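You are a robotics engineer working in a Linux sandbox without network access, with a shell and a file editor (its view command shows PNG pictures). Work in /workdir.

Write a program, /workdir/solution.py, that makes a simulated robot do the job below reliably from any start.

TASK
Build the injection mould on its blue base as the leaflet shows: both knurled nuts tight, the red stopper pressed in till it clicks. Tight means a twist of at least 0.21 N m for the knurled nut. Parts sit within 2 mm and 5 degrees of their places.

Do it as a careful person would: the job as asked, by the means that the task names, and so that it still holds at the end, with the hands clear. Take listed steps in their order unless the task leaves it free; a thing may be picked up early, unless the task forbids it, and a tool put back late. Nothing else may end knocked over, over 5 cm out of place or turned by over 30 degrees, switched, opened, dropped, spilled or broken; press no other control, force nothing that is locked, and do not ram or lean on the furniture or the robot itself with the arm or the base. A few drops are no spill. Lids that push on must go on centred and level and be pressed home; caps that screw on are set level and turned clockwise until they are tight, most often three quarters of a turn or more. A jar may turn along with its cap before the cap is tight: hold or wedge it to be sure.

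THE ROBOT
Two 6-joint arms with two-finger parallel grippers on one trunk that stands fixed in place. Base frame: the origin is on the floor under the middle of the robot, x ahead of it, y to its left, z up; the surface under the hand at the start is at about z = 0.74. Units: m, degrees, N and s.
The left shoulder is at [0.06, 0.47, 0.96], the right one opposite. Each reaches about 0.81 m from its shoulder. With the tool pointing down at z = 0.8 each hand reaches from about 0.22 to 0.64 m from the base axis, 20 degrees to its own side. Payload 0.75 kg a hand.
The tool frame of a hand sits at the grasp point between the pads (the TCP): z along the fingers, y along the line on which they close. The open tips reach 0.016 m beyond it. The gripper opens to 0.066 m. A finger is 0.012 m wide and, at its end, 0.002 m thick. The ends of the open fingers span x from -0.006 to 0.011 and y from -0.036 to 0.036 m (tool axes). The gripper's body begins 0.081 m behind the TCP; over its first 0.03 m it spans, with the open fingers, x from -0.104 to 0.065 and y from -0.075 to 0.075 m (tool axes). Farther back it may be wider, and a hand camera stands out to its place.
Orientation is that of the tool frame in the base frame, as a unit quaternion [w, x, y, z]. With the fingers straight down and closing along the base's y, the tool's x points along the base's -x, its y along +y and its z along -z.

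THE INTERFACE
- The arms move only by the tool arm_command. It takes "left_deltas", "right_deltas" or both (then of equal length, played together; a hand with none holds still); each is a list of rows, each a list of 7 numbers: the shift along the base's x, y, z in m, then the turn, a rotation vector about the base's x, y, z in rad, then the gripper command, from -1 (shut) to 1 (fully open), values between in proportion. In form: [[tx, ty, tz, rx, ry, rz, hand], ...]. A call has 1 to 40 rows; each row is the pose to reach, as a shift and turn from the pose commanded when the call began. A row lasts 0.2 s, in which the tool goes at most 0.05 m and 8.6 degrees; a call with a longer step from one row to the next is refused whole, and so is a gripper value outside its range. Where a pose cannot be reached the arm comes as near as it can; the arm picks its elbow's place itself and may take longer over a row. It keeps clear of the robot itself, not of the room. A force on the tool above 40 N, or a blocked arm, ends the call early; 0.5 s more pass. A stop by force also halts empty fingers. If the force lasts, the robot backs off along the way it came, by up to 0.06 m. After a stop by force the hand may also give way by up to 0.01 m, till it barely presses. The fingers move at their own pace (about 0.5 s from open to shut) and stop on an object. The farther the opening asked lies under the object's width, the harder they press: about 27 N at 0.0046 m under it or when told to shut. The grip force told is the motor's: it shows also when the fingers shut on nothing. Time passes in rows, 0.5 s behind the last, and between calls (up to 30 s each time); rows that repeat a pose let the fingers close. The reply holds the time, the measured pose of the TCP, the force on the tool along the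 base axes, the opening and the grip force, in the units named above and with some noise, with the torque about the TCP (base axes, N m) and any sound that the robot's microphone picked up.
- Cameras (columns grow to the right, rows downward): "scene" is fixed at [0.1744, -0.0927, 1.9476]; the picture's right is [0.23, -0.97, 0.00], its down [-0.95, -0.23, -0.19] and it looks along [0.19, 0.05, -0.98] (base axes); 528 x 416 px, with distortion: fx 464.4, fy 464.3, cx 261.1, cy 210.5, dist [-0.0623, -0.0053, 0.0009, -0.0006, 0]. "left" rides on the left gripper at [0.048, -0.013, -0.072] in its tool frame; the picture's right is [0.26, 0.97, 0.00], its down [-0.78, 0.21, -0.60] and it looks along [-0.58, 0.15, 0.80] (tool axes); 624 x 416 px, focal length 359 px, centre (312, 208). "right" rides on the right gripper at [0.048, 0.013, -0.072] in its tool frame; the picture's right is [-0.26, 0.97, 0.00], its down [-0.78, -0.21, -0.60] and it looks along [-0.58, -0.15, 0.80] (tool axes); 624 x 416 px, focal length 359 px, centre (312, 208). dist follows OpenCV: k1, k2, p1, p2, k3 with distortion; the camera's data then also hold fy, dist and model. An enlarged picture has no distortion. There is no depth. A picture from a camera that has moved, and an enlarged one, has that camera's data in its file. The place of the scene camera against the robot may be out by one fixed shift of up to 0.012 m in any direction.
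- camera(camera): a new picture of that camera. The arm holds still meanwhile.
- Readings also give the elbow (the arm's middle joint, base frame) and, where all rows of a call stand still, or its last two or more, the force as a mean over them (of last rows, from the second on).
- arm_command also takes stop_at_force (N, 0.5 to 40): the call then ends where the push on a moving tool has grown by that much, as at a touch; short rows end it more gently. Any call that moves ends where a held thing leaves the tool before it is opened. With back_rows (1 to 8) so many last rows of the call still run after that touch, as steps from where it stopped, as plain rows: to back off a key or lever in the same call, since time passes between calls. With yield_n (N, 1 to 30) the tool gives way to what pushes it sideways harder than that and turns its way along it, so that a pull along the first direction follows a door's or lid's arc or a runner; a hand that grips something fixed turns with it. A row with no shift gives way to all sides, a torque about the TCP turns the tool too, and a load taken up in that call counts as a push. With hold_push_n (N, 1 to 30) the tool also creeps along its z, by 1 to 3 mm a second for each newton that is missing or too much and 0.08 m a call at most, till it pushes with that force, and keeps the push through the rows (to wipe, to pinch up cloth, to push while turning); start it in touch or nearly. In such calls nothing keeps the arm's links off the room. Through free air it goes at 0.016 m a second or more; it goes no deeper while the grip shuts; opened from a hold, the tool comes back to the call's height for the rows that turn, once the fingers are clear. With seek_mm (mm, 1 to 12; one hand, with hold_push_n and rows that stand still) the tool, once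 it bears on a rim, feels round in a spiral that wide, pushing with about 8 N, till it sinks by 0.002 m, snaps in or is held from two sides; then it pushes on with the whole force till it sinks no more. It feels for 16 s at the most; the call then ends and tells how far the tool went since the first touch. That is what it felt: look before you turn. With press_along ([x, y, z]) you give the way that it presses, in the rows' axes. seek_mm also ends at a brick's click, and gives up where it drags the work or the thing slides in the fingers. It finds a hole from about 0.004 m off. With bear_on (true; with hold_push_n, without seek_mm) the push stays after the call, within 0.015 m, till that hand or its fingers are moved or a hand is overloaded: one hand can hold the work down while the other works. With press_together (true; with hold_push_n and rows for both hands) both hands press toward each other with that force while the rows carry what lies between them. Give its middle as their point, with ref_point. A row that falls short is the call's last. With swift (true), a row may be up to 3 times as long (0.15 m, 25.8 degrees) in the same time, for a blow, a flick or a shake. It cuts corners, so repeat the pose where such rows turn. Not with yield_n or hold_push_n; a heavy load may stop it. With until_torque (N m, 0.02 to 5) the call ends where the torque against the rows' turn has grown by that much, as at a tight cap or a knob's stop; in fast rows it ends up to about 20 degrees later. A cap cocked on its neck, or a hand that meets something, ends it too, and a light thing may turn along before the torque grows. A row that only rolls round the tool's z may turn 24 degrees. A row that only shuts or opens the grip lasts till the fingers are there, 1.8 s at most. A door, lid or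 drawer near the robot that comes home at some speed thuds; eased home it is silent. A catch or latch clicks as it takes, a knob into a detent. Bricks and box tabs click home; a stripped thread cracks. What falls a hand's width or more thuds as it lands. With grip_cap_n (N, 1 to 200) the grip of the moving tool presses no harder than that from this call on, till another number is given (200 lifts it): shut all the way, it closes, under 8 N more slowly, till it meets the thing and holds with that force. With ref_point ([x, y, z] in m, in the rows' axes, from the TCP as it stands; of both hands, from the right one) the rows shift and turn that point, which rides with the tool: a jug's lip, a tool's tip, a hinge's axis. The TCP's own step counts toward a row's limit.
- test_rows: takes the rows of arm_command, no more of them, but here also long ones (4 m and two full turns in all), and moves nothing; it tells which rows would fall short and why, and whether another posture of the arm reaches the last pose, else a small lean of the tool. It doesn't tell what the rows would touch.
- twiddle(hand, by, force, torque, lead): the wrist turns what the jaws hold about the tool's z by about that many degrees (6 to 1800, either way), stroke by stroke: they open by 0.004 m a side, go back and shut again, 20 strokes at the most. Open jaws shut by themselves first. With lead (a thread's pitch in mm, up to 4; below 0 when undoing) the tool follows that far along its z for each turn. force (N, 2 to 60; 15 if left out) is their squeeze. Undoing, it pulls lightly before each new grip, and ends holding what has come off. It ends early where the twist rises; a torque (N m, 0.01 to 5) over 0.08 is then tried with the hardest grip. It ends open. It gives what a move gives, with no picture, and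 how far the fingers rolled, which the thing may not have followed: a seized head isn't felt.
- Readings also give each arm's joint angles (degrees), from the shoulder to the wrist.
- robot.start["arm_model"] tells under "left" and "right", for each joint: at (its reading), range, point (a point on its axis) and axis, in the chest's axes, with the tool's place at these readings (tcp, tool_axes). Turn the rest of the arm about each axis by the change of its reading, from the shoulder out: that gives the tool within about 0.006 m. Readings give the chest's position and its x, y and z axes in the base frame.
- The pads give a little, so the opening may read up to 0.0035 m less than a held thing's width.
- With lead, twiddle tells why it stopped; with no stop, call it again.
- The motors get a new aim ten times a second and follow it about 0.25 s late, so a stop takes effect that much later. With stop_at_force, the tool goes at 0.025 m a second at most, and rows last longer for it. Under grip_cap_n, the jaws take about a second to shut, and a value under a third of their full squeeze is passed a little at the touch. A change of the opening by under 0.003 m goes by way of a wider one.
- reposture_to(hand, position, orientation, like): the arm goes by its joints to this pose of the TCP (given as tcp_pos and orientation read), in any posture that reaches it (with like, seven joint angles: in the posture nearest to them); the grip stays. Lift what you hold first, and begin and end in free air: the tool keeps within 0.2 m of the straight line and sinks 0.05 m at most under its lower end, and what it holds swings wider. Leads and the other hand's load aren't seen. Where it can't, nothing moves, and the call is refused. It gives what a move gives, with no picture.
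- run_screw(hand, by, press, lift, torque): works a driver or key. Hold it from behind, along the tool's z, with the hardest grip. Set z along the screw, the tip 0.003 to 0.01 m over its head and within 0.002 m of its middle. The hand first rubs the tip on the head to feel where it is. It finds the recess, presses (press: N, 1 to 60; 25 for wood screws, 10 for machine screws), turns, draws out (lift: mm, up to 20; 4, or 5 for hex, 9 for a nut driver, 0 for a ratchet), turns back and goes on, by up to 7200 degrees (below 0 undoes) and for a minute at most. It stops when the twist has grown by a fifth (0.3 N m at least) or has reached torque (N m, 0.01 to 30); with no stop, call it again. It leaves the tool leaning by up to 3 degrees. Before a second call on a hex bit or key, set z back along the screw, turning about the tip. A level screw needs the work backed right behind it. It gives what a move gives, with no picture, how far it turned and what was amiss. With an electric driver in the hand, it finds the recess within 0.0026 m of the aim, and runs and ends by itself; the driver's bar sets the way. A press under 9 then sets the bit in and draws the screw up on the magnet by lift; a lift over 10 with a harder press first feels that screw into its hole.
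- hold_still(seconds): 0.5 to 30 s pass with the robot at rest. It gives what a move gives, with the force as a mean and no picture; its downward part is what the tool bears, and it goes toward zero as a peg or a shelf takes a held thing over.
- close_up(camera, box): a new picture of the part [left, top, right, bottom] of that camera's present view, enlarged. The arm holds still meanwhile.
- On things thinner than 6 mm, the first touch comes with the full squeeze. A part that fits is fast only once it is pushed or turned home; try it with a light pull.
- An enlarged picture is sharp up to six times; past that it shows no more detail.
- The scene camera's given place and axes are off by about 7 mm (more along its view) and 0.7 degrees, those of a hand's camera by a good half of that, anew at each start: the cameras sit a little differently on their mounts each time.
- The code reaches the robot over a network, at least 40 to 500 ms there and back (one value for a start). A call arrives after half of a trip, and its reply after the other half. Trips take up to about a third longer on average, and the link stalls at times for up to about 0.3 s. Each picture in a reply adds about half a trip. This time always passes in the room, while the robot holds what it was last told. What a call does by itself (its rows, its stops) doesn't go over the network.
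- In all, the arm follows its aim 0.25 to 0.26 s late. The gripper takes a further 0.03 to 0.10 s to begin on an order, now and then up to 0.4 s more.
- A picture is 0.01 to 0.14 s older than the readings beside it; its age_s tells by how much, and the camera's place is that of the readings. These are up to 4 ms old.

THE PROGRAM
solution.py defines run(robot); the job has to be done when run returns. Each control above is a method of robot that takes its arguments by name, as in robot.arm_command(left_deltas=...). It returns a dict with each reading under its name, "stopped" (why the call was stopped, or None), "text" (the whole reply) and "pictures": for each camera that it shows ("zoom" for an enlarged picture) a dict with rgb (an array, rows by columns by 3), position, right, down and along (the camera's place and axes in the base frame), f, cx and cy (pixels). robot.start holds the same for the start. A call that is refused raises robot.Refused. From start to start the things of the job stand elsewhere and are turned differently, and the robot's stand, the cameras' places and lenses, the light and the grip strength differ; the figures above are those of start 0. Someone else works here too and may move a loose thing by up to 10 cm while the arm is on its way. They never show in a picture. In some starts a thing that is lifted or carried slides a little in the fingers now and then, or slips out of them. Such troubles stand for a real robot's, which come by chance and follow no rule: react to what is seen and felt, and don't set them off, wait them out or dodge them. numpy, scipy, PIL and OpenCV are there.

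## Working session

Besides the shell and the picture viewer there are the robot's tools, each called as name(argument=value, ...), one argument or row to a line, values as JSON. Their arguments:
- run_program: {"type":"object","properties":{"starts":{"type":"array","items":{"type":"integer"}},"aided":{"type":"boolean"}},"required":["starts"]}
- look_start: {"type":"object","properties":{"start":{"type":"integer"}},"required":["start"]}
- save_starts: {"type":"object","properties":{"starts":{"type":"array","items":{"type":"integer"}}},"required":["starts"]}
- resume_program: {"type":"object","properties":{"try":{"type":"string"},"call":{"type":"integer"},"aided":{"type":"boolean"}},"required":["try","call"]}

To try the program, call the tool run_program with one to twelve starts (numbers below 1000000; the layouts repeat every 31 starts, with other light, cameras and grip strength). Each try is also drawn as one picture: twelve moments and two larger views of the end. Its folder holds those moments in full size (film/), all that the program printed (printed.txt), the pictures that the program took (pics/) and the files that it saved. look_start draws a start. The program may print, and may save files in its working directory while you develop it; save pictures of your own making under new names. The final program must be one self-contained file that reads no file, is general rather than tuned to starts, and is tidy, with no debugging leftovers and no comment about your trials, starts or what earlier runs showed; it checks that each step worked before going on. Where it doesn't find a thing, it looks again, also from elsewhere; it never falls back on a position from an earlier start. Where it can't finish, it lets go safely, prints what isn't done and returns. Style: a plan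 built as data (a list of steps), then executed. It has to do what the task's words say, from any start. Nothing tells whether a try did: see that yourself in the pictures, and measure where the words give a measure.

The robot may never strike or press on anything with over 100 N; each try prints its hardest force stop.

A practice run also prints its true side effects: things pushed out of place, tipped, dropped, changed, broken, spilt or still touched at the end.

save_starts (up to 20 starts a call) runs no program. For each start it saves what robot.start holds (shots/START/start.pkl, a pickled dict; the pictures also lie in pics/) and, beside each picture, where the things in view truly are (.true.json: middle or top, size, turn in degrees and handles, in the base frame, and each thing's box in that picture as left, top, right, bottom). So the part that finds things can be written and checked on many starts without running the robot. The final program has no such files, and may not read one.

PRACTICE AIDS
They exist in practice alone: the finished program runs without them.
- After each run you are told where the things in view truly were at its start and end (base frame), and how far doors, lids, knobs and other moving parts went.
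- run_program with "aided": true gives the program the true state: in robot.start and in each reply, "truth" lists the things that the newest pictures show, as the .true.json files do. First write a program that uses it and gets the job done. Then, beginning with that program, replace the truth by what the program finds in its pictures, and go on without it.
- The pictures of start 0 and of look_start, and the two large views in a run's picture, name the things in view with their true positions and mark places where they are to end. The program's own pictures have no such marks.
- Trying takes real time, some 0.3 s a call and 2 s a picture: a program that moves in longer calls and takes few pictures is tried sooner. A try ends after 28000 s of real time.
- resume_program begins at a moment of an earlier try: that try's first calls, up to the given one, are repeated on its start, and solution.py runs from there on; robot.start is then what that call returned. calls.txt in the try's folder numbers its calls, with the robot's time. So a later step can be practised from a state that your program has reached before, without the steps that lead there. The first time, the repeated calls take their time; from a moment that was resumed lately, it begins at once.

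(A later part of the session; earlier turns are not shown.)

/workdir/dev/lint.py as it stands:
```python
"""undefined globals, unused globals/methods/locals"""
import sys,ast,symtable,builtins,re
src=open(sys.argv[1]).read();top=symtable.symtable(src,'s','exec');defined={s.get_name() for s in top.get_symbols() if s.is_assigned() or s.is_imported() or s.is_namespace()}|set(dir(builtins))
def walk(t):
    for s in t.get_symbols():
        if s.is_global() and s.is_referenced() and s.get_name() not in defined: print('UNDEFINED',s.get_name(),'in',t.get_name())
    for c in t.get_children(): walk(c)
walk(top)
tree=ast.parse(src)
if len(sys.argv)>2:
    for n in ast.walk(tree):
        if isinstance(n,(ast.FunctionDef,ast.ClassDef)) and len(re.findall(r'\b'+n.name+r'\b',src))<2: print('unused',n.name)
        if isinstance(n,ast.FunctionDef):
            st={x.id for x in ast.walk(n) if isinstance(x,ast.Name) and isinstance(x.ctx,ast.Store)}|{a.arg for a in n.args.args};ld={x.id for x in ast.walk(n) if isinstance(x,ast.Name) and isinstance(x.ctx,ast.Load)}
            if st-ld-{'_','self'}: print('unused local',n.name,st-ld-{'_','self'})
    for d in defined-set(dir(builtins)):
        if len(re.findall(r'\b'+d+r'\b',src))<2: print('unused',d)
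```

```bash
cd /workdir; cat src/h_arm.py src/i_plan.py
```

```text
# ---------------------------------------------------------------- moving an arm

OPEN = 66 * MM
ROW = (47 * MM, 8.2 * DEG)  # how far the tool may shift and turn in one row


class Trouble(Exception):
    """A step did not go as planned."""


def hitch(reply):
    """Why a move did not get to its end, or None."""
    return reply["stopped"] or ("a pose was out of reach" if "out of reach" in reply.get("text", "") else None)


class Arm:
    """Moves an arm along paths of joint readings, leading its soft joints by their droop and friction."""

    SPRINGS = np.array([43, 265, 227, 78, 37, 10.4])                 # N m for each radian that a joint lies off its aim
    FRICTION = np.array([0.32, 0.13, 0.44, 0.11, 0.08, 0.31]) * DEG  # how far a joint trails its aim
    BINDING = np.array([0, 0.108, 0, 0, 0, 0]) * DEG                 # and how much farther for each N m on it
    BORNE = np.array([0, 0.21, 0.41, 0, 0.7, 0])                     # the share of the links' weight that causes no droop

    def __init__(self, robot, hand):
        self.robot, self.hand, self.sight = robot, hand, Sight(robot.start, hand)
        self.linkage = self.sight.linkage
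        self.rest = pose(hand_turn(0), self.linkage.shoulder + [0.2, 0, 0.07])
        self.partner, self.opening, self.heard = None, OPEN, ""
        self.held, self.grip, self.girth = None, None, None  # the kind of part in the hand, its pose in the tool's frame, its width
        self.read(robot.start)
        self.origin = self.tool[:3, 3]  # where the last move began
        self.spurned = []               # poses of the tool that did not work

    @property
    def load(self):
        return self.held.mass if self.held else 0.0

    @property
    def tool(self):
        return self.sight.tool(self.q)

    @property
    def carried(self):
        return self.tool @ self.grip

    @property
    def cargo(self):
        """Points on the held part, in the tool's frame."""
        return carry(self.grip, self.held.points[::2]) if self.held else np.zeros((0, 3))

    def angles(self, tool):
        return self.sight.readings_for(tool)

    def read(self, reply, aim=None):
        """Takes in the reply to a move. One that was stopped leaves both arms adrift: their aims are only roughly known."""
        self.reply, self.q, self.width = reply, self.linkage.read(reply, self.hand), reply[self.hand + "_grip_width"]
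        self.aim, self.adrift = (self.q, True) if aim is None or hitch(reply) else (aim, self.adrift)
        if aim is not None and hitch(reply):
            self.partner.read(reply)
        self.heard += "".join(line for line in reply.get("text", "").splitlines() if line.startswith("heard"))

    def balk(self, words):
        """The trouble to raise where the tool's present pose did not work; other poses are preferred from now on."""
        self.spurned.append(self.tool)
        return Trouble(words)

    def reposture(self, q):
        """Goes there by the joints, after which the commanded pose is known."""
        tool, side = self.linkage.tool(q), self.linkage.side
        self.read(self.robot.reposture_to(
            hand=self.hand, position=tool[:3, 3].tolist(), orientation=np.roll(Rotation.from_matrix(tool[:3, :3]).as_quat(), 1).tolist(),
            like=np.insert(q * [side, 1, 1, side, 1, side] / DEG, 2, 0).tolist()))
        self.aim, self.adrift = q, False

    def lead(self, path):
        """The aims that make the joints pass through the readings of the path, and a last one to settle on."""
        aims = []
        for step, q in zip(np.diff([self.q, *path], axis=0).round(6), path):
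            torques = self.linkage.torques(q, self.load) - self.BORNE * self.linkage.torques(q)
            aims.append(q + (self.FRICTION + self.BINDING * np.abs(torques)) * np.sign(step) - torques / self.SPRINGS)
        return aims + aims[-1:]

    def follow(self, path):
        self.origin = self.tool[:3, 3]
        drive({self: self.lead(path)})
        note("    follow", self.hand, len(path), "miss", (gap(self.linkage.tool(self.q), self.linkage.tool(path[-1]))[:3] / MM).round(1), (self.q - path[-1]) / DEG, "F", self.reply[self.hand + "_ft_force"], "w %.1f" % (self.width / MM), self.reply.get("heard", ""))
        if self.has_lost():
            raise Trouble(f"the {self.held.name} slipped out of the fingers")

    def has_lost(self):
        return self.held is not None and self.width < max(0.5 * self.girth, self.girth - 6 * MM)

    def line(self, start, end):
        """The readings along the straight way between two poses."""
        return np.array([self.angles(nudge(start, share * gap(end, start))) for share in np.linspace(0, 1, 9)])

    def glide(self, goal, speed=0.5):
        """Goes straight to a pose. Sticky joints that need hardly move are left at rest, and the wrist makes up for them."""
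        path = self.line(self.tool, goal)
        idle = np.abs(path - self.q).max(0) < np.array([0.13, 0.1, 0.4, 0, 0, 0.25]) * DEG
        weighted = np.sqrt(stiffness(0.1, 0.1, 0.3, 1, 1, 1)) @ self.linkage.jacobian(path[-1])
        path[:, ~idle] += (path - self.q)[:, idle] @ (np.linalg.pinv(weighted[:, ~idle]) @ weighted[:, idle]).T
        path[:, idle] = self.q[idle]
        self.follow(self.timed(path, speed))

    def bring(self, frame, speed=0.5):
        """Takes the held part straight to a pose."""
        self.glide(frame @ inv(self.grip), speed)

    def settle(self, goal, tolerance, reach=0.0):
        """Aims at a pose again and again until the tool, and what is within reach of it, lies over its place."""
        for slack in np.linspace(1, 1.6, 14):
            self.glide(goal, 0.3)
            miss = gap(self.tool, goal)
            if norm(miss[:2]) + 0.7 * reach * abs(miss[5]) < slack * tolerance:
                break
        note("   settled", slack, miss / np.repeat([MM, DEG], 3))

    def rise(self, height):
        self.glide(shift(height * Z) @ self.tool)
        self.moor()

    def moor(self):
        if self.adrift:
            self.reposture(self.lead([self.q])[0])

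    def timed(self, path, speed=1.0):
        """Spreads rows along a path so that the tool starts and stops gently."""
        tools = [self.linkage.tool(q) for q in path]
        steps = np.array([gap(a, b) for a, b in zip(tools[1:], tools)])
        efforts = np.max([np.linalg.norm(steps[:, :3], axis=1) / ((0.03 if self.held else 0.036) * speed),
                          np.linalg.norm(steps[:, 3:], axis=1) / (7 * DEG * speed), np.abs(np.diff(path, axis=0))[:, :3].max(1) / (7 * DEG)], 0)
        passed = np.r_[0, np.cumsum(efforts + 1e-6)]
        for count in itertools.count(1):
            rows = np.arange(count)
            paces = np.minimum(np.minimum(0.3 * (rows + 1), 0.06 * (count - rows) ** 2), 1)
            if paces.sum() >= passed[-1]:
                return list(np.transpose([np.interp(np.cumsum(paces) / paces.sum(), passed / passed[-1], joint) for joint in np.transpose(path)]))

    def bear_down(self, force):
        """Presses straight down with about that force (N) on what the tool rests on."""
        give = self.linkage.jacobian(self.q).T @ [0, 0, -force, 0, 0, 0] / self.SPRINGS
        self.follow([self.q + share * give for share in np.linspace(0, 1, 3 + int(force / 2))[1:]])

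    def roll(self, angle, **limit):
        """Turns the last joint alone to that reading; tells whether it was stopped on the way."""
        axis, way = self.linkage.tool(self.aim)[:3, 2], angle - self.aim[5]
        rows = [self.row(np.r_[0, 0, 0, turn * axis]) for turn in np.linspace(0, way, int(abs(way) / (23 * DEG)) + 2)[1:]]
        self.read(self.robot.arm_command(**{self.hand + "_deltas": rows}, **limit), np.r_[self.aim[:5], angle])
        note("    roll %d" % (angle / DEG), "at %.1f" % (self.q[5] / DEG), self.reply[self.hand + "_moment"], self.reply[self.hand + "_ft_force"], "w %.1f" % (self.width / MM), self.tool[:3, 3] / MM, self.reply["stopped"], self.heard)
        return bool(self.reply["stopped"])

    def tighten(self, enough):
        """Turns what the fingers hold clockwise by small steps until it bears enough torque or the stroke ends; gives the torque borne."""
        torques, borne = [0], 0
        while borne <= enough and len(torques) < 18:
            self.roll(self.aim[5] + (3 if borne > enough / 2 else 6) * DEG)
            torques.append(self.reply[self.hand + "_moment"][2])
            borne = max(borne, np.mean(torques[-2:]))
        self.roll(self.q[5])
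        return borne

    def row(self, way):
        return [*way.round(7).tolist(), float(2 * self.opening / OPEN - 1)]

    def set_jaws(self, opening):
        if self.opening != min(opening, OPEN):
            self.opening = min(opening, OPEN)
            drive({self: [self.aim]})

    def shoot(self, box=None):
        if box is None:
            return Shot(self.robot.camera(camera=self.hand)["pictures"][self.hand], self.q, self.width)
        return Shot(self.robot.close_up(camera=self.hand, box=[int(edge) for edge in box])["pictures"]["zoom"], self.q, self.width)

    def look(self, box=None):
        return self.sight.view(self.shoot(box))


def both_arms(robot):
    left, right = Arm(robot, "left"), Arm(robot, "right")
    left.partner, right.partner = right, left
    return [left, right]


def drive(aims):
    """Plays equally many aims of one arm or both, in as many calls as it takes."""
    arms, moments = list(aims), []
    for before, after in itertools.pairwise(np.array([[arm.aim for arm in arms], *zip(*aims.values())])):
        steps = np.array([gap(arm.linkage.tool(b), arm.linkage.tool(a)) for arm, a, b in zip(arms, before, after)])
        rows = int((np.linalg.norm(steps.reshape(-1, 2, 3), axis=2) / ROW).max()) + 1
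        moments += list(np.linspace(before, after, rows + 1)[1:])
    while moments:
        ways = np.array([[gap(arm.linkage.tool(aim), arm.linkage.tool(arm.aim)) for arm, aim in zip(arms, moment)] for moment in moments[:40]])
        count = np.argmax(np.r_[np.linalg.norm(ways[..., 3:], axis=2).max(1) > 150 * DEG, True])
        reply = arms[0].robot.arm_command(**{arm.hand + "_deltas": [arm.row(way) for way in ways[:count, k]] for k, arm in enumerate(arms)})
        for arm, aim in zip(arms, moments[count - 1]):
            arm.read(reply, aim)
        if hitch(reply):
            raise arms[0].balk("the arm was stopped: " + hitch(reply))
        moments = moments[count:]


# ---------------------------------------------------------------- planning grasps and ways

PLAY = 10 * MM     # how much wider than a part the fingers open for it
REGRASP = 2.5      # the cost of putting a part down and taking it up again
NEVER = 1e3        # the cost of what cannot be done

Grasps = namedtuple("Grasps", "poses girths costs")
Station = namedtuple("Station", "frames rise cost lean", defaults=[62 * DEG])  # equal poses of a part, how far it must rise from there
Move = namedtuple("Move", "arm girth pick target frame")  # the tool's pose at the pick; the next station, and the part's pose there


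def box_skin(ranges, step):
    grid = np.stack(np.meshgrid(*[np.linspace(a, b, int((b - a) / step) + 2) for a, b in ranges]), -1).reshape(-1, len(ranges))
    return grid[np.isclose(grid[:, :, None], ranges).any((1, 2))]


@functools.lru_cache(None)
def body_points(side):
    """Points on the gripper behind its fingers: rail, camera and its stalk, motor, bracket and wrist."""
    camera = side * 14.5 + np.array([-13, 13])
    boxes = (((-24, 18), (-77, 77), (-100, -72)), ((40, 66), camera, (-93, -67)), ((18, 40), camera / 2, (-95, -76)),
             ((-42, 15), (-25, 25), (-140, -87)), ((-125, -60), (-35, 35), (-150, -97)), ((-60, 35), (-40, 40), (-230, -140)))
    return np.vstack([box_skin(box, 10 if box[2][1] > -90 else 14) for box in boxes]) * MM


@functools.lru_cache(None)
def finger_points(girth):
    """Points on the space that the fingers sweep as they close on a part."""
    sections, points = np.vstack([FINGER, (-75, -22, 18, 8, 30)])[::-1], []
    for z in (*range(16, -10, -3), *range(-12, -75, -7)):
        back, front, inner, outer = (np.interp(z, sections[:, 0], column) for column in sections.T[1:])
        ring = box_skin(((back, front), (girth / 2 / MM + inner + 1, (girth + PLAY) / 2 / MM + outer)), 6)
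        points += [np.c_[ring * [1, side], np.full(len(ring), z)] for side in (-1, 1)]
    return np.vstack(points) * MM


def grasp(point, lean, behind=4 * MM, pad=TIP[0]):
    """The tool's pose with the point between its pads, that far behind their tips."""
    return pose(hand_turn(0, lean), point) @ shift((-pad, 0, behind - TIP[2]))


@functools.lru_cache(None)
def grasps_of(kind):
    """The ways to hold a part across its y axis, a spacer block across its x axis too, and a short round part by its ends."""
    bottom, top = kind.shape.rods[-1][3:] if kind.round else np.array([-0.5, 0.5]) * kind.size[2]
    sides = [(0, 2 * kind.shape.rods[-1][2] if kind.round else kind.size[1])] + [(90, kind.size[0])] * (kind is SPACER)
    leans = np.arange(-45, 46, 5) if kind.plate else np.arange(-180, 180, 5)
    depths = [(depth, behind) for depth, behind in ((3, 2), (3.5, 3.5), (5.5, 4), (8, 2), (8, 6), (10, 4), (11, 6.5), (20, 4))
              if depth * MM < (0.4 if kind is STOPPER else 0.56) * (top - bottom)]
    depths += list(itertools.product((12, 22, 32), (-1, 0.2, 1.5))) * (kind is PIN)
    enough = 3.5 if kind.round and kind is not PIN else 2  # how far the tips should pass the point that they hold
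    asides = (0, -8, 8, -16, 16, -22, 22) if kind.plate else (0,)
    found = []
    for (turn, girth), lean, (depth, behind), aside in itertools.product(sides, leans, depths, asides):
        point = (aside * MM, 0, top - depth * MM if abs(lean) <= 90 else bottom + depth * MM)
        found.append((pose(rot(Z * turn * DEG)) @ grasp(point, lean * DEG, behind * MM, 0 if kind is NUT else TIP[0]), round(girth, 4),
                      8 / (depth + behind) + 0.4 * max(0, enough - behind) + abs(aside) * (0.01 + 0.15 * kind.mass) + 0.3 * (girth > 0.03)))
    if kind.round and 0.015 < kind.size[2] < 0.04:
        found.append((pose(rot(X * 90 * DEG)) @ grasp(0 * X, 0, 3 * MM), round(kind.size[2], 4), 1.5))
    return Grasps(*map(np.array, zip(*found)))


def tool_costs(arm, tools, girths, rise, relief=None, most=62 * DEG):
    """How awkward each of these poses of the tool is for the arm, and, given the relief, how tight."""
    linkage = arm.linkage
    q = linkage.angles(tools) - linkage.errors[:6]
    slack = np.minimum(linkage.slack(tools), linkage.slack(shift(Z * rise) @ tools))
    lean, skewed = np.arccos(np.clip(-tools[..., 2, 2], -1, 1)), np.abs(tools[..., 2, 1])
    spare = np.minimum(q - linkage.limits[:, 0], linkage.limits[:, 1] - q)
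    possible = (spare > np.array([8, 1, 8, 70, 8, 10]) * DEG).all(-1) & (q[..., 4] > 14 * DEG)
    possible &= (slack > 0.006) & (lean < most) & (skewed < 0.5)
    cramped = 0.012 / np.maximum(linkage.slack(tools), 0.006) + 4 * np.maximum(30 * DEG - q[..., 4], 0) + 15 * np.maximum(4 * DEG - spare[..., 1], 0)
    spurned = sum(np.exp(10 * ((tools * other)[..., :3, :3].sum((-1, -2)) - 3))
                  * (np.linalg.norm((tools - other)[..., :3, 3] * [1, 1, 0.3], axis=-1) < 0.03) for other in arm.spurned)
    costs = np.where(possible, 0.6 * lean + 3 * skewed + cramped + spurned + 0.12 * np.abs(q[..., 5]), NEVER)
    for girth in np.unique(girths) if relief else ():
        chosen = possible & (girths == girth)
        for points, margin, least, cost in ((finger_points(girth), 1.5, 0.7 * MM, NEVER), (body_points(linkage.side), 4, 3 * MM, NEVER),
                                            (finger_points(girth), 6, 0, 0.6), (body_points(linkage.side), 12, 8 * MM, 0.5)):
            costs[chosen] += cost * (relief.clearance(tools[chosen], points, margin) < least)
            chosen &= costs < NEVER
    return costs


def route(arms, kind, stations, goals, relief):
    """The first move on the cheapest way of a part from the first station to one of the goals, or None."""
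    grasps = grasps_of(kind)

    def rate(station, relief=None):
        tools = (station.frames[:, None] @ kind.spins).reshape(-1, 1, 4, 4) @ grasps.poses
        return tools, np.array([tool_costs(arm, tools, grasps.girths, station.rise, relief, station.lean) for arm in arms]) + (grasps.costs + station.cost) / 2

    checked = {0: rate(stations[0], relief)}
    costs = np.array([(checked.get(k) or rate(station))[1].min(1).ravel() for k, station in enumerate(stations)])
    while True:
        totals, ways, options = np.r_[0, np.full(len(stations) - 1, NEVER)], [[0]] * len(stations), []
        for _ in range(4):
            taken = totals[:, None] + costs
            brought = taken.min(0) + costs + REGRASP
            totals, ways = brought.min(1), [ways[before] + [k] for k, before in enumerate(taken.argmin(0)[brought.argmin(1)])]
            options += [(totals[goal], ways[goal]) for goal in goals]
        total, way = min(options, default=(NEVER, []))
        if total >= NEVER:
            return None
        if all(k in checked for k in way):
            arm, index = divmod((costs[0] + costs[way[1]]).argmin(), len(grasps.costs))
            pick, place = (tools[own[arm, :, index].argmin(), index] for tools, own in (checked[0], checked[way[1]]))
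            note("  route", kind.name, way, total, arms[arm].hand, "lean %d %d" % tuple(angle_between(t[:3, 2], -Z) / DEG for t in (pick, place)), "slack %d %d" % tuple(arms[arm].linkage.slack(t) / MM for t in (pick, place)), "roll %d %d" % tuple(arms[arm].angles(t)[5] / DEG for t in (pick, place)), "tip", carry(grasps.poses[index], [0.0025, 0, 0.016]) / MM, "checked", len(checked), len(stations))
            return Move(arms[arm], grasps.girths[index], pick, way[1], place @ inv(pick) @ stations[0].frames[0])
        for k in set(way) - set(checked):
            checked[k] = rate(stations[k], relief)
            costs[k] = checked[k][1].min(1).ravel()


def cheapest_pose(arm, stations, relief):
    """The best pose at one of the stations for the part as the arm holds it now, or None."""
    options = [(NEVER, None)]
    for station in stations:
        frames = (station.frames[:, None, None] @ arm.held.flips[:, None] @ arm.held.spins).reshape(-1, 4, 4)
        costs = tool_costs(arm, shift(3 * MM * Z) @ frames @ inv(arm.grip), arm.girth, station.rise, relief, station.lean + 3 * DEG)
        options.append((costs.min() + station.cost, frames[costs.argmin()]))
    return min(options, key=lambda option: option[0])[1]


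def dragged(frame, point, step, count):
    """The poses of a plate as a point of it is drawn on by so many equal steps."""
    frames = [frame]
    for _ in range(count):
        lever = frames[-1][:3, :3] @ point * [1, 1, 0]
        frames.append(shift(step) @ about(carry(frames[-1], point), np.cross(lever, step) / (0.039 ** 2 + lever @ lever)) @ frames[-1])
    return np.array(frames)


def drag_for(arms, kind, frame, bench, relief):
    """How shut fingers in a hole can draw a plate to where it can be grasped: the arm, its two poses, and the plate's new pose."""
    grasps = grasps_of(kind)
    handy = grasps.poses[grasps.costs < grasps.costs.min() + 0.4]

    def ease(frame, relief=None):
        tools = (frame @ kind.spins[:, None] @ handy).reshape(-1, 4, 4)
        return min(tool_costs(arm, tools, grasps.girths[0], 0.03, relief, 22 * DEG).min() for arm in arms)

    options, floor = [], TABLE + (10 if frame[2, 3] - kind.size[2] / 2 > TABLE + 2 * MM else 2) * MM
    for x, way in itertools.product(kind.hooks, spokes(24)):
        hole = np.array([x * MM, 0, np.sign(frame[2, 2]) * (kind.size[2] / 2 - 6 * MM)])
        frames = dragged(frame, hole, 0.01 * way, 12)
        fouled = [np.sum(relief.under(carry(end, kind.points), 5) > floor) for end in frames]
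        for count, end in enumerate(frames[1:], 1):
            if fouled[count] > 0.9 * fouled[count - 1] or inland(carry(inv(bench), end[:3, 3])) < 0.022:
                break
            uneven = np.ptp(relief.under(end[:3, 3] + 0.015 * spokes(8))) > MM or relief.under(end[:3, 3]) != relief.under(frame[:3, 3])
            flat = kind.resting(level(end)[:3, :3], np.r_[end[:2, 3], relief.under(end[:3, 3])])
            options.append((ease(flat) + 0.03 * count + uneven + 0.01 * fouled[count], flat, carry(frame, hole), carry(end, hole) + 0.006 * way))
    turns = np.array([pose(hand_turn(yaw * DEG, lean * DEG)) @ shift(-TIP - lean / 8 * MM * X)  # leaning fingers dip their lower corner
                      for yaw in range(0, 360, 15) for lean in range(0, 41, 5)])
    drags = [(NEVER, None)]
    for cost, end, *places in sorted(options, key=lambda option: option[0])[:40]:
        cost += ease(end, relief) - ease(end)
        for arm in arms:
            costs = sum(tool_costs(arm, shift(place) @ turns, 0.0, 0.02, relief) for place in places) / 2
            drags.append((cost + costs.min(), (arm, *(shift(place) @ turns[costs.argmin()] for place in places), end)))
    note("  drag", len(options), min(drag[0] for drag in drags))
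    return min(drags, key=lambda drag: drag[0])[1]


def pillar_hold(arm, base, site, relief):
    """The tool's pose against the base for drawing it by the pillar on the arm's own side, or None."""
    outward = np.sign(-arm.linkage.side * base[1, 0])
    holds = np.array([pose(rot(Z * (heading(-outward * X) + yaw * DEG)), 0.058 * outward * X) @ grasp(z * Z, lean * DEG, 8 * MM)
                      for yaw in range(-70, 71, 10) for lean in range(25, 61, 5) for z in (-0.01, 0.005, 0.02, 0.035)])
    costs = tool_costs(arm, base @ holds, PILLAR + 6 * MM, 0.03, relief) + tool_costs(arm, site @ holds, PILLAR, 0.03) + 20 * holds[:, 2, 3]
    note("  hold", costs.min(), holds[costs.argmin()][:3, 2:].T.ravel())
    return holds[costs.argmin()] if costs.min() < NEVER / 2 else None


def free_stations(kind, bench, relief):
    """Places where the part could rest on the table or a tray, near either arm and between them."""
    places = np.stack(np.mgrid[0.24:0.66:0.015, -0.56:0.62:0.015, 0:1], -1).reshape(-1, 3)
    places[:, 2] = relief.under(places)
    places = places[(relief.under(places, 12) < TABLE + 0.01) & (inland(carry(inv(bench), places)) > 0.02 + kind.size.max() / 2)]
    crowded = sum(relief.under(places[:, None] + radius * spokes(16), 12).max(1) > TABLE + 0.06 for radius in (0.03, 0.05, 0.07))
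    risks, stations = 0.2 * crowded + 20 * np.maximum(0.09 - inland(carry(inv(bench), places)), 0), []
    for turn in itertools.chain(*lies(kind)):
        footprint = places[:, None] + box_skin([(-size / 2 - 0.004, size / 2 + 0.004) for size in kind.size], 0.012) @ turn.T
        lowest = relief.under(footprint).min(1) + MM
        costs = NEVER * (relief.under(footprint, 8).max(1) > lowest) + 0.7 * (relief.under(footprint, 24).max(1) > TABLE + 0.01) + risks
        unsteady = kind in (SPRUE, STOPPER) and turn[2, 2] > 0.5
        for anchor in [(x, side * y) for x, y in ((0.42, 0.27), (0.36, 0.1), (0.46, 0.11), (0.42, 0.04)) for side in (-1, 1)]:
            best = (costs + 8 * np.linalg.norm((places[:, :2] - anchor) * [0.6, 1], axis=1)).argmin()
            if costs[best] < NEVER:
                stations.append(Station(kind.resting(turn, places[best])[None], 0.03, costs[best] + 1.5 * unsteady))
                costs[best] = NEVER
    return stations


def way_to(arm, goal, bench, relief):
    """The rows that take the tool up, across just clear of all that is in the way, and down to the goal. A load stays over the table."""
    points = np.vstack([body_points(arm.linkage.side), finger_points(round(arm.width, 3)), finger_points(round(arm.opening, 3)), arm.cargo])
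    shares = np.linspace(0, 1, 41)
    direct = np.array([arm.sight.tool(q) for q in arm.q + shares[:, None] * (arm.angles(goal) - arm.q)])
    inward = (arm.linkage.shoulder - direct[:, :3, 3]) * [1, 1, 0] * np.minimum(4 * np.minimum(shares, 1 - shares), 1)[:, None]
    options = []
    for detour in (0, 0.08, 0.16, 0.28, -0.08, -0.16):
        tools = direct.copy()
        tools[:, :3, 3] += detour * inward
        need = np.maximum(0.018 - relief.clearance(tools, points, 18), 0)
        lift = np.minimum(np.maximum.accumulate(need), np.maximum.accumulate(need[::-1])[::-1])
        passed = np.r_[0, np.cumsum([norm(gap(a, b) * [1, 1, 0, 0.3, 0.3, 0.3]) for a, b in zip(tools[1:], tools)])]
        lift = (lift - 0.6 * np.maximum(np.abs(passed - passed[:, None]) - 0.02, 0)).max(1)
        tools[:, 2, 3] += lift
        brink = min(inland(carry(inv(bench), (tools @ arm.grip)[:, :3, 3])).min(), 0.07) if arm.held else 0
        options.append((lift.max() + 0.25 * abs(detour) - 2 * brink - 10 * min(arm.linkage.slack(tools).min(), 0.006), tools))
    tools = min(options, key=lambda option: option[0])[1]
    legs = [(arm.line(arm.tool, tools[0]), 0.7), ([arm.angles(tool) for tool in tools], 1.0), (arm.line(tools[-1], goal), 0.6)]
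    return [q for leg, speed in legs if np.ptp(leg, axis=0).max() > 0.2 * DEG for q in arm.timed(leg, speed)] or [arm.angles(goal)]
```

```bash
cd /workdir; cat dev/n.sh dev/v.py dev/mk.sh; dev/n.sh 028_33 | grep -n -A200 "STEP put the top plate on the bushes 1" | cut -c1-210 | head -90
```

```text
#!/bin/bash
# n.sh RUN_START [grep -v pattern]
d=/workdir/runs/${1/_/_start}; cat $d/printed.txt | tail -5; grep -v -E "${2:-follow|found|calibration}" $d/notes.txt | tr -s ' ' | sed 's/\[ /[/g; s/ \]/]/g' | cut -c1-170
"""v.py RUN PIC[:zoom].. : noted pictures with their fitted outlines; zoom>0 crops about the last item"""
import sys;sys.path.insert(0,'dev')
from tools import *
load();K={k.name:k for k in KINDS}
ims=[]
for a in sys.argv[1:]:
    if '_' in a: log,notes=runlog(a.replace('_','_start'));P=[p for c,kw,r in log[1:] if not isinstance(r,str) for p in r['pictures'].values()];continue
    raw=a.endswith('r');a=a.rstrip('r');n,z=(a.split(':')+[0])[:2];n=int(n);z=float(z)
    N=[kw for c,p,t,kw in notes if p==n and 'view' in kw];v=View(rgb(P[n-1]),N[-1]['view'] if N else np.eye(4));sc=(z or 1)*624/v.size[0]
    items=[(K[k].shape,f) for kw in N for k,f in kw['items']]
    im=draw(v,[],sc)
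    for k,(sh,T) in enumerate([] if raw else items):
        for p in (Trace(v,sh,T,[i for j,i in enumerate(items) if j!=k and not(i[0] is sh and norm(i[1][:3,3]-T[:3,3])<.012)]).pixels+.5)*sc-.5: cv2.circle(im,(int(p[0]*16),int(p[1]*16)),10,[(255,0,255),(0,255,255),(255,255,0)][k%3],-1,cv2.LINE_AA,4)
    if z: im=cv2.getRectSubPix(im,(624,416),tuple((v.pixels(items[-1][1][:3,3]) if items else v.centre)*sc))
    im=cv2.resize(im,(624,416));cv2.putText(im,str(n),(3,18),0,.6,(255,255,0),2);ims.append(im)
show(ims,3 if len(ims)!=4 else 2,1 if len(ims)<5 else .85)
#!/bin/bash
# usage: dev/mk.sh [extra files]  -> solution.py with recorder
cd /workdir; cat src/*.py "$@" dev/rec.py > solution.py; python3 dev/lint.py solution.py && wc -l solution.py
355:1314.4 c700 p129 STEP put the top plate on the bushes 1
356-1314.4 c700 p129 route top plate [0, 1] 5.59 right lean 36 39 slack 25 122 roll -16 -79 tip [2.25 0. -0.18] checked 2 2
357-1320.2 c702 p130 confirm top plate 0.87 [-0.17 0.96 -1.98 0.14 -0.18 0.06]
358-1322.3 c703 p130 settled 1.00 [-0.57 -0.41 -0.67 -0.14 0.12 0.2]
359-1326.0 c705 p130 gripped top plate 55.90 of 56.00 23.70
360-1326.0 c705 p130 vantage 5.68 1.46 [100. 0. 0. 0.]
361-1333.0 c707 p131 grip top plate 0.78 [0.34 -0.14 -0.13 0.2 0.15 -0.49]
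362-1333.0 c708 p132 mould 0.62 79.47 [0.18 0.17 1.34 0.13 0.09 0.27]
363-1340.6 c711 p132 sunk 119 [0.03 -0.25 117.98] OK
364-1344.7 c713 p132 sunk 101 [-0.93 0.03 101.29] OK
365-1346.4 c714 p132 sunk 93.80 [-1.3 0.44 96.05] OK
366-1350.9 c718 p133 matched mould 0.09 13.60 [21.54 29.58 -0.04 -0.06 -0.08 -28.78]
367-1350.9 c718 p133 mould 0.40 8.70 [-2.12 3.57 0.16 0.01 -0.09 -0.23]
368-1350.9 c718 p133 seated top plate 0.79 [-2.43 -1.32 0.78 0.03 -0.5 0.43]
369-1353.3 c720 p134 matched mould 0.09 9.62 [-6.53 26.05 0.09 0.01 0.05 -26.56]
370-1353.3 c720 p134 mould 0.44 8.53 [1.36 0.34 0.02 -0.01 0.01 -0.09]
371-1353.3 c720 p134 seated top plate 0.80 [-2.84 0.23 0.87 0.12 -0.56 0.52]
372-1353.3 c720 p134 TROUBLE Trouble('the top plate does not sit right')
373-1353.3 c720 p134 STEP put the top plate on the bushes 2
374-1353.3 c720 p134 route top plate [0, 1] 4.57 right lean 15 14 slack 59 56 roll -45 -43 tip [1.04 0. -3.36] checked 2 2
375-1356.8 c722 p135 confirm top plate 0.68 [0.4 -1.27 0.05 -0.15 -0.01 -0.25]
376-1356.8 c723 p136 matched mould 0.05 12.25 [-3.85 36.24 -1.05 -0.12 0.02 -34.57]
377-1356.8 c723 p136 mould 0.48 18.22 [0.13 0.21 0.13 -0.02 0.03 0.19]
378-1361.1 c725 p136 settled 1.05 [0.62 -0.92 -0.41 -0.27 -0.23 0.14]
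379-1364.5 c727 p136 gripped top plate 55.90 of 56.00 23.90
380-1364.5 c727 p136 vantage 5.68 0.83 [50. -86.6 0. 0.]
381-1368.8 c729 p137 grip top plate 0.82 [-0.22 -0.01 0.4 -0.08 -0.06 0.04]
382-1368.8 c730 p138 matched mould 0.11 18.68 [6.06 5.27 -0.72 0.06 -0.06 -30.4]
383-1368.8 c730 p138 mould 0.21 23.64 [0.98 -3.87 0.74 0.01 0. -0.18]
384-1368.8 c730 p138 TROUBLE Trouble('the mould is not where it was')
385-1375.3 c732 p139 grip top plate 0.85 [-0.05 -0.02 -0.01 -0.05 0.08 0.05]
386-1382.7 c737 p140 confirm top plate 0.81 [0.88 0.61 -2.56 0.24 0.32 0.29]
387-1386.8 c739 p141 matched mould 0.55 364.05 [-0.15 -5.61 1.64 0.04 -0.02 -0.17]
388-1386.8 c739 p141 STEP put the top plate on the bushes 3
389-1386.8 c739 p141 route top plate [0, 1] 4.67 right lean 10 9 slack 190 45 roll -41 -40 tip [0.61 0. -0.95] checked 2 2
390-1391.8 c741 p142 confirm top plate 0.81 [0.17 -0.21 -0.12 0.08 0.01 0.16]
391-1394.0 c742 p142 settled 1.00 [-0.49 -0.46 0. -0.3 0.3 -0.16]
392-1397.4 c744 p142 gripped top plate 55.90 of 56.00 23.90
393-1397.4 c744 p142 vantage 5.68 0.80 [50. -86.6 0. 0.]
394-1402.1 c746 p143 grip top plate 0.77 [0.95 -0.01 -0.15 0.1 0.4 0.1]
395-1402.1 c747 p144 matched mould 0.33 41.39 [0.99 1.77 -0.93 0.02 0.15 0.48]
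396-1402.1 c747 p144 mould 0.33 41.44 [0.95 1.77 0.77 0.03 0.12 0.39]
397-1402.1 c747 p144 TROUBLE Trouble('the mould is not where it was')
398-1408.5 c749 p145 grip top plate 0.83 [-0.04 -0.03 -0. -0.01 0.08 0.03]
399-1415.7 c754 p146 confirm top plate 0.81 [1.79 0.22 -2.71 0.32 0.35 0.06]
400-1419.8 c756 p147 matched mould 0.55 364.92 [0.2 0.12 0.06 -0.18 0.01 0.02]
401-1419.8 c756 p147 STEP put the top plate on the bushes 4
402-1419.8 c756 p147 route top plate [0, 1] 4.68 right lean 10 9 slack 189 45 roll -41 -40 tip [0.61 0. -0.95] checked 2 2
403-1424.7 c758 p148 confirm top plate 0.81 [0.07 -0.01 0.2 0.01 -0.07 0.04]
404-1427.0 c759 p148 settled 1.00 [0.32 0.03 0.93 0.18 0.14 -0.08]
405-1430.4 c761 p148 gripped top plate 55.90 of 56.00 24.40
406-1430.4 c761 p148 vantage 5.68 0.80 [50. -86.6 0. 0.]
407-1435.0 c763 p149 grip top plate 0.78 [0.57 -0.02 0.03 0.08 0.27 0.12]
408-1435.0 c764 p150 matched mould 0.30 40.01 [0.91 1.6 -0.79 0.17 0.16 0.45]
409-1435.0 c764 p150 mould 0.30 41.75 [0.86 1.55 1.05 -0. 0.13 0.35]
410-1435.0 c764 p150 TROUBLE Trouble('the mould is not where it was')
411-1441.5 c766 p151 grip top plate 0.82 [-0.07 -0.04 0.05 0.07 0.05 0.01]
412-1448.7 c771 p152 confirm top plate 0.79 [1.02 0.85 -2.65 0.22 0.28 0.3]
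413-1452.8 c773 p153 matched mould 0.55 364.81 [0.05 0.03 -0.09 -0. 0.02 0.01]
414-1452.8 c773 p153 STEP put the top plate on the bushes 5
415-1452.8 c773 p153 route top plate [0, 1] 4.67 right lean 10 9 slack 189 45 roll -41 -40 tip [0.61 0. -0.95] checked 2 2
416-1457.7 c775 p154 confirm top plate 0.80 [0.08 0.05 0.01 -0.01 0.05 -0.01]
417-1459.9 c776 p154 settled 1.00 [-0.97 -0.32 0.02 0.1 0.34 0.01]
418-1463.4 c778 p154 gripped top plate 55.90 of 56.00 23.90
419-1463.4 c778 p154 vantage 5.68 0.80 [50. -86.6 0. 0.]
420-1468.0 c780 p155 grip top plate 0.79 [0.38 0. -0.03 -0.08 -0.03 -0.23]
421-1468.0 c781 p156 matched mould 0.08 15.84 [2.05 14.77 -2. 0.13 -0.1 -28.88]
422-1468.0 c781 p156 mould 0.30 37.35 [1.16 1.62 0.9 0.02 0.12 0.36]
423-1468.0 c781 p156 TROUBLE Trouble('the mould is not where it was')
424-1474.6 c783 p157 grip top plate 0.83 [-0.09 -0.02 0.01 0.02 0.1 0.04]
425-1481.6 c788 p158 confirm top plate 0.80 [-1.1 0.07 -2.59 0.29 0.25 0.06]
426-1485.7 c790 p159 matched mould 0.55 364.59 [0.01 -0.05 -0.01 0.02 -0. -0.01]
427-1485.7 c790 p159 STEP put the top plate on the bushes 6
428-1485.7 c790 p159 route top plate [0, 1] 4.67 right lean 10 9 slack 192 45 roll -41 -40 tip [0.61 0. -0.95] checked 2 2
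429-1490.7 c792 p160 confirm top plate 0.81 [0.02 0.04 -0.11 0.05 0.03 0.04]
430-1492.8 c793 p160 settled 1.00 [0.33 0.24 0.73 0.16 -0.01 -0.]
431-1496.5 c795 p160 gripped top plate 55.90 of 56.00 23.70
432-1496.5 c795 p160 vantage 5.68 0.80 [50. -86.6 0. 0.]
433-1501.1 c797 p161 grip top plate 0.79 [0.36 -0.02 -0.41 0.1 0.23 0.21]
434-1501.1 c798 p162 matched mould 0.31 40.84 [0.84 1.43 -0.78 0.1 0.1 0.39]
435-1501.1 c798 p162 mould 0.29 37.43 [0.85 1.44 1.01 -0.01 0.12 0.4]
436-1501.1 c798 p162 TROUBLE Trouble('the mould is not where it was')
437-1507.6 c800 p163 grip top plate 0.83 [0.85 -0.02 4.02 -0.21 0.19 -0.16]
438-1515.0 c805 p164 confirm top plate 0.79 [0.94 -0.06 -2.67 0.22 0.31 0.18]
439-1519.1 c807 p165 matched mould 0.55 363.65 [-0.05 0.06 0.03 -0.02 -0.01 -0.01]
440-1519.1 c807 p165 STEP put the top plate on the bushes 7
441-1519.1 c807 p165 route top plate [0, 1] 4.67 right lean 10 9 slack 190 45 roll -41 -40 tip [0.61 0. -0.95] checked 2 2
442-1524.0 c809 p166 confirm top plate 0.80 [0.45 0.14 -0.07 0.18 -0.05 0.11]
443-1526.2 c810 p166 settled 1.00 [-0.52 0.62 1.3 0.08 0.09 0.24]
444-1529.8 c812 p166 gripped top plate 55.90 of 56.00 24.40
```

```bash
cd /workdir; cat src/c_view.py
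```

```text
# ---------------------------------------------------------------- pictures and edge fitting

class View:
    """A picture, the pose of its camera, and the fingers that stand before the lens."""

    def __init__(self, picture, frame, fingers=Shape(), mount=np.eye(4), backdrop=None):
        self.rgb = np.ascontiguousarray(picture["rgb"], np.uint8)
        self.focal = float(picture["f"])
        self.centre = np.array([picture["cx"], picture["cy"]]) - 0.5
        self.size = np.array(self.rgb.shape[1::-1])
        self.frame, self.fingers, self.mount, self.backdrop, self.masks = frame, fingers, mount, backdrop, {}
        self.tone = cv2.GaussianBlur(self.rgb.astype(np.float32) + 25, (0, 0), 0.7)
        self.free = 1 - cv2.dilate(self.silhouette(fingers, frame @ inv(mount)), np.ones((9, 9), np.uint8))

    @property
    def eye(self):
        return self.frame[:3, 3]

    def pixels(self, points):
        local = carry(inv(self.frame), points)
        return self.centre + self.focal * local[..., :2] / np.maximum(local[..., 2:], 1e-4)

    def rays(self, pixels):
        flat = (np.asarray(pixels, float) - self.centre) / self.focal
        return np.concatenate([flat, np.ones(flat.shape[:-1] + (1,))], -1) @ self.frame[:3, :3].T

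    def on_level(self, pixels, z):
        rays = self.rays(pixels)
        return self.eye + rays * (z - self.eye[2]) / np.minimum(rays[..., 2:], -1e-3)

    def holds(self, pixels, border=3):
        return np.all((pixels >= border) & (pixels < self.size - 1 - border), -1)

    def silhouette(self, shape, frame):
        mask = np.zeros(self.rgb.shape[:2], np.uint8)
        for corners in shape.solids():
            corners = carry(frame, corners)
            depths = (corners - self.eye) @ self.frame[:3, 2] - 0.012
            front, back = depths > 0, depths <= 0
            if front.any():
                share = (depths[front, None] / (depths[front, None] - depths[back]))[..., None]
                cuts = corners[front, None] * (1 - share) + corners[back] * share
                fill(mask, self.pixels(np.vstack([corners[front], cuts.reshape(-1, 3)])), 1)
        return mask

    def sample(self, image, pixels):
        pixels = pixels.astype(np.float32)
        return cv2.remap(image, pixels[..., 0], pixels[..., 1], cv2.INTER_LINEAR, borderMode=cv2.BORDER_REPLICATE)


def fill(image, points, value):
    """Paints the convex hull of the points."""
    points = np.round(np.clip(points, -2e4, 2e4) * 8).astype(np.int32)
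    return cv2.fillConvexPoly(image, cv2.convexHull(points), value, shift=3)


def camera_frame(picture):
    axes = np.array([picture["right"], picture["down"], picture["along"]], float).T
    return pose(Rotation.from_matrix(axes).as_matrix(), picture["position"])


class Trace:
    """The edges of a shape at some pose as a view should show them, and what it shows across each."""

    def __init__(self, view, shape, frame, screens=()):
        eye = carry(inv(frame), view.eye)
        rows = shape.outline(eye, view.focal * MM > 2.8 * norm(eye))
        rows = rows[view.holds(view.pixels(carry(frame, rows[:, :3])))]
        for other, place in ((view.fingers, view.frame @ inv(view.mount)), *screens):
            rows = rows[~other.hides(carry(inv(place) @ frame, rows[:, :3]), carry(inv(place), view.eye), 0.8 * MM)]
        rows = rows[~shape.hides(rows[:, :3], eye)]
        points = carry(frame, rows[:, :3])
        self.view, self.local, self.printed = view, rows[:, :3], rows[:, 7] == PRINTED
        self.pixels = view.pixels(points)
        run = (view.pixels(carry(frame, rows[:, :3] + 1e-4 * rows[:, 3:6])) - self.pixels) / 1e-4
        speed = np.maximum(np.linalg.norm(run, axis=1), 1e-6)
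        self.along = run / speed[:, None]
        self.across = self.along[:, ::-1] * [-1, 1]
        self.weight = np.minimum(speed * rows[:, 6] / 5, 1)

    def strengths(self, reach):
        """The edge at each whole pixel from -reach to reach across the outline: as it is, and against the brightness."""
        steps = np.arange(-reach - 3, reach + 4)[None, :, None]
        grid = self.pixels[:, None] + steps * self.across[:, None]
        before, tone, after = (self.view.sample(self.view.tone, grid + k * self.along[:, None]) for k in (-1.3, 0, 1.3))
        tone = (before + tone + after) / 3
        step, slant, red = tone[:, 4:-2] - tone[:, 2:-4], (after - before)[:, 3:-3], tone[..., 0]
        step, slant = np.einsum("ijk,ijk->ij", step, step), np.einsum("ijk,ijk->ij", slant, slant)
        ridge = np.maximum(red[:, 3:-3] - (red[:, 6:] + red[:, :-6]) / 2, 0) ** 2
        plain = np.where(self.printed[:, None], ridge, step)
        return np.sqrt(plain), np.sqrt(np.maximum(plain - 1.5 * slant, 0)) * 3 / (tone[:, 3:-3] @ np.ones(3, np.float32))

    def search(self, reach):
        """Keeps the places and merits of the edges that lie within reach across the outline."""
        plain, relative = self.strengths(reach + 1)
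        left, middle, right, relative = plain[:, :-2], plain[:, 1:-1], plain[:, 2:], relative[:, 1:-1]
        peak = (middle >= left) & (middle > right) & (relative > 0.045)
        self.offsets = np.arange(-reach, reach + 1) + (right - left) / np.maximum(4 * middle - 2 * left - 2 * right, 1e-6) * peak
        nearby = cv2.dilate(relative, np.ones((1, 9), np.uint8))
        self.merits = peak * relative ** 2 / (relative ** 2 + 0.09 ** 2 + (0.3 * nearby) ** 2)

    def misses(self, frame, width):
        """For each point the way in pixels to its likeliest edge, and how far that is to be trusted."""
        moved = ((self.view.pixels(carry(frame, self.local)) - self.pixels) * self.across).sum(1)
        ways = self.offsets - moved[:, None]
        trust = self.merits / (1 + (ways / width) ** 2) ** 2
        best = np.arange(len(ways)), trust.argmax(1)
        return ways[best], trust[best]

    def slopes(self, frame):
        """Pixels across the outline for each component of a nudge of the shape."""
        view = self.view
        points = carry(frame, self.local)
        local = carry(inv(view.frame), points)
        push = np.c_[self.across, -(self.across * local[:, :2]).sum(1) / local[:, 2]] * view.focal / local[:, 2:]
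        push = push @ view.frame[:3, :3].T
        return np.c_[push, np.cross(points - frame[:3, 3], push)]


Fit = namedtuple("Fit", "frame score support information")


def fit(shape, start, views, prior, expected=None, screens=(), reaches=(10, 5, 3)):
    """Pulls a shape onto the edges in the views, tied to the expected pose with the prior information."""
    expected = start if expected is None else expected
    frame, result = start, Fit(start, 0.0, 0.0, np.zeros((6, 6)))
    for reach in reaches:
        traces = [t for t in (Trace(v, shape, frame, screens) for v in views) if len(t.pixels) > 5]
        if not traces:
            return Fit(frame, 0.0, 0.0, np.zeros((6, 6)))
        for trace in traces:
            trace.search(reach)
        for width in reach * np.array([1.0, 0.7, 0.5, 0.4]):
            information, pull = np.zeros((6, 6)), np.zeros(6)
            for trace in traces:
                ways, trust = trace.misses(frame, width)
                slopes = trace.slopes(frame)
                weighted = slopes.T * trust * trace.weight / (0.8 * width) ** 2
                information += weighted @ slopes
                pull += weighted @ ways
            frame = nudge(frame, np.linalg.solve(information + prior, pull - prior @ gap(frame, expected)))
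        support = sum((t.misses(frame, 2.0)[1] * t.weight).sum() for t in traces)
        result = Fit(frame, support / (sum(t.weight.sum() for t in traces) + 2), support, information)
    return result


def slides(shape, frame, view, reach, screens=(), count=1):
    """The shifts square to the line of sight, within reach pixels, that lay most of the outline on edges."""
    trace = Trace(view, shape, frame, screens)
    if len(trace.pixels) < 6:
        return [np.zeros(3)]
    stride = max(1, int(reach / 14))
    span = int(reach * 1.42) + 2
    strength = trace.strengths(span)[1]
    merit = (strength ** 2 / (strength ** 2 + 0.15 ** 2)).astype(np.float32)
    merit = cv2.blur(cv2.dilate(merit, np.ones((1, 2 * stride + 1), np.uint8)), (2 * stride + 1, 1))
    steps = np.arange(-int(reach), int(reach) + 1, stride)
    moves = np.stack(np.meshgrid(steps, steps), -1).reshape(-1, 2)
    index = np.round(trace.across @ moves.T).astype(int) + span
    scores = trace.weight @ np.take_along_axis(merit, index, 1)
    depth = np.mean(carry(inv(view.frame) @ frame, trace.local)[:, 2])
    found = []
    for _ in range(count):
        move = moves[scores.argmax()]
        found.append(view.frame[:3, :2] @ move * depth / view.focal)
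        scores[np.linalg.norm(moves - move, axis=1) < 4 * stride + 2] = -1
    return found


def locate(shape, guess, view, prior, spread, screens=(), count=2):
    """The best fit of a shape that lies within about spread (m) of the guess."""
    reach = min(90, spread * view.focal / norm(guess[:3, 3] - view.eye))
    fits = [fit(shape, shift(way) @ guess, [view], prior, guess, screens, (14, 8, 4, 3))
            for way in slides(shape, guess, view, reach, screens, count)]
    return max(fits, key=lambda f: f.score)
```

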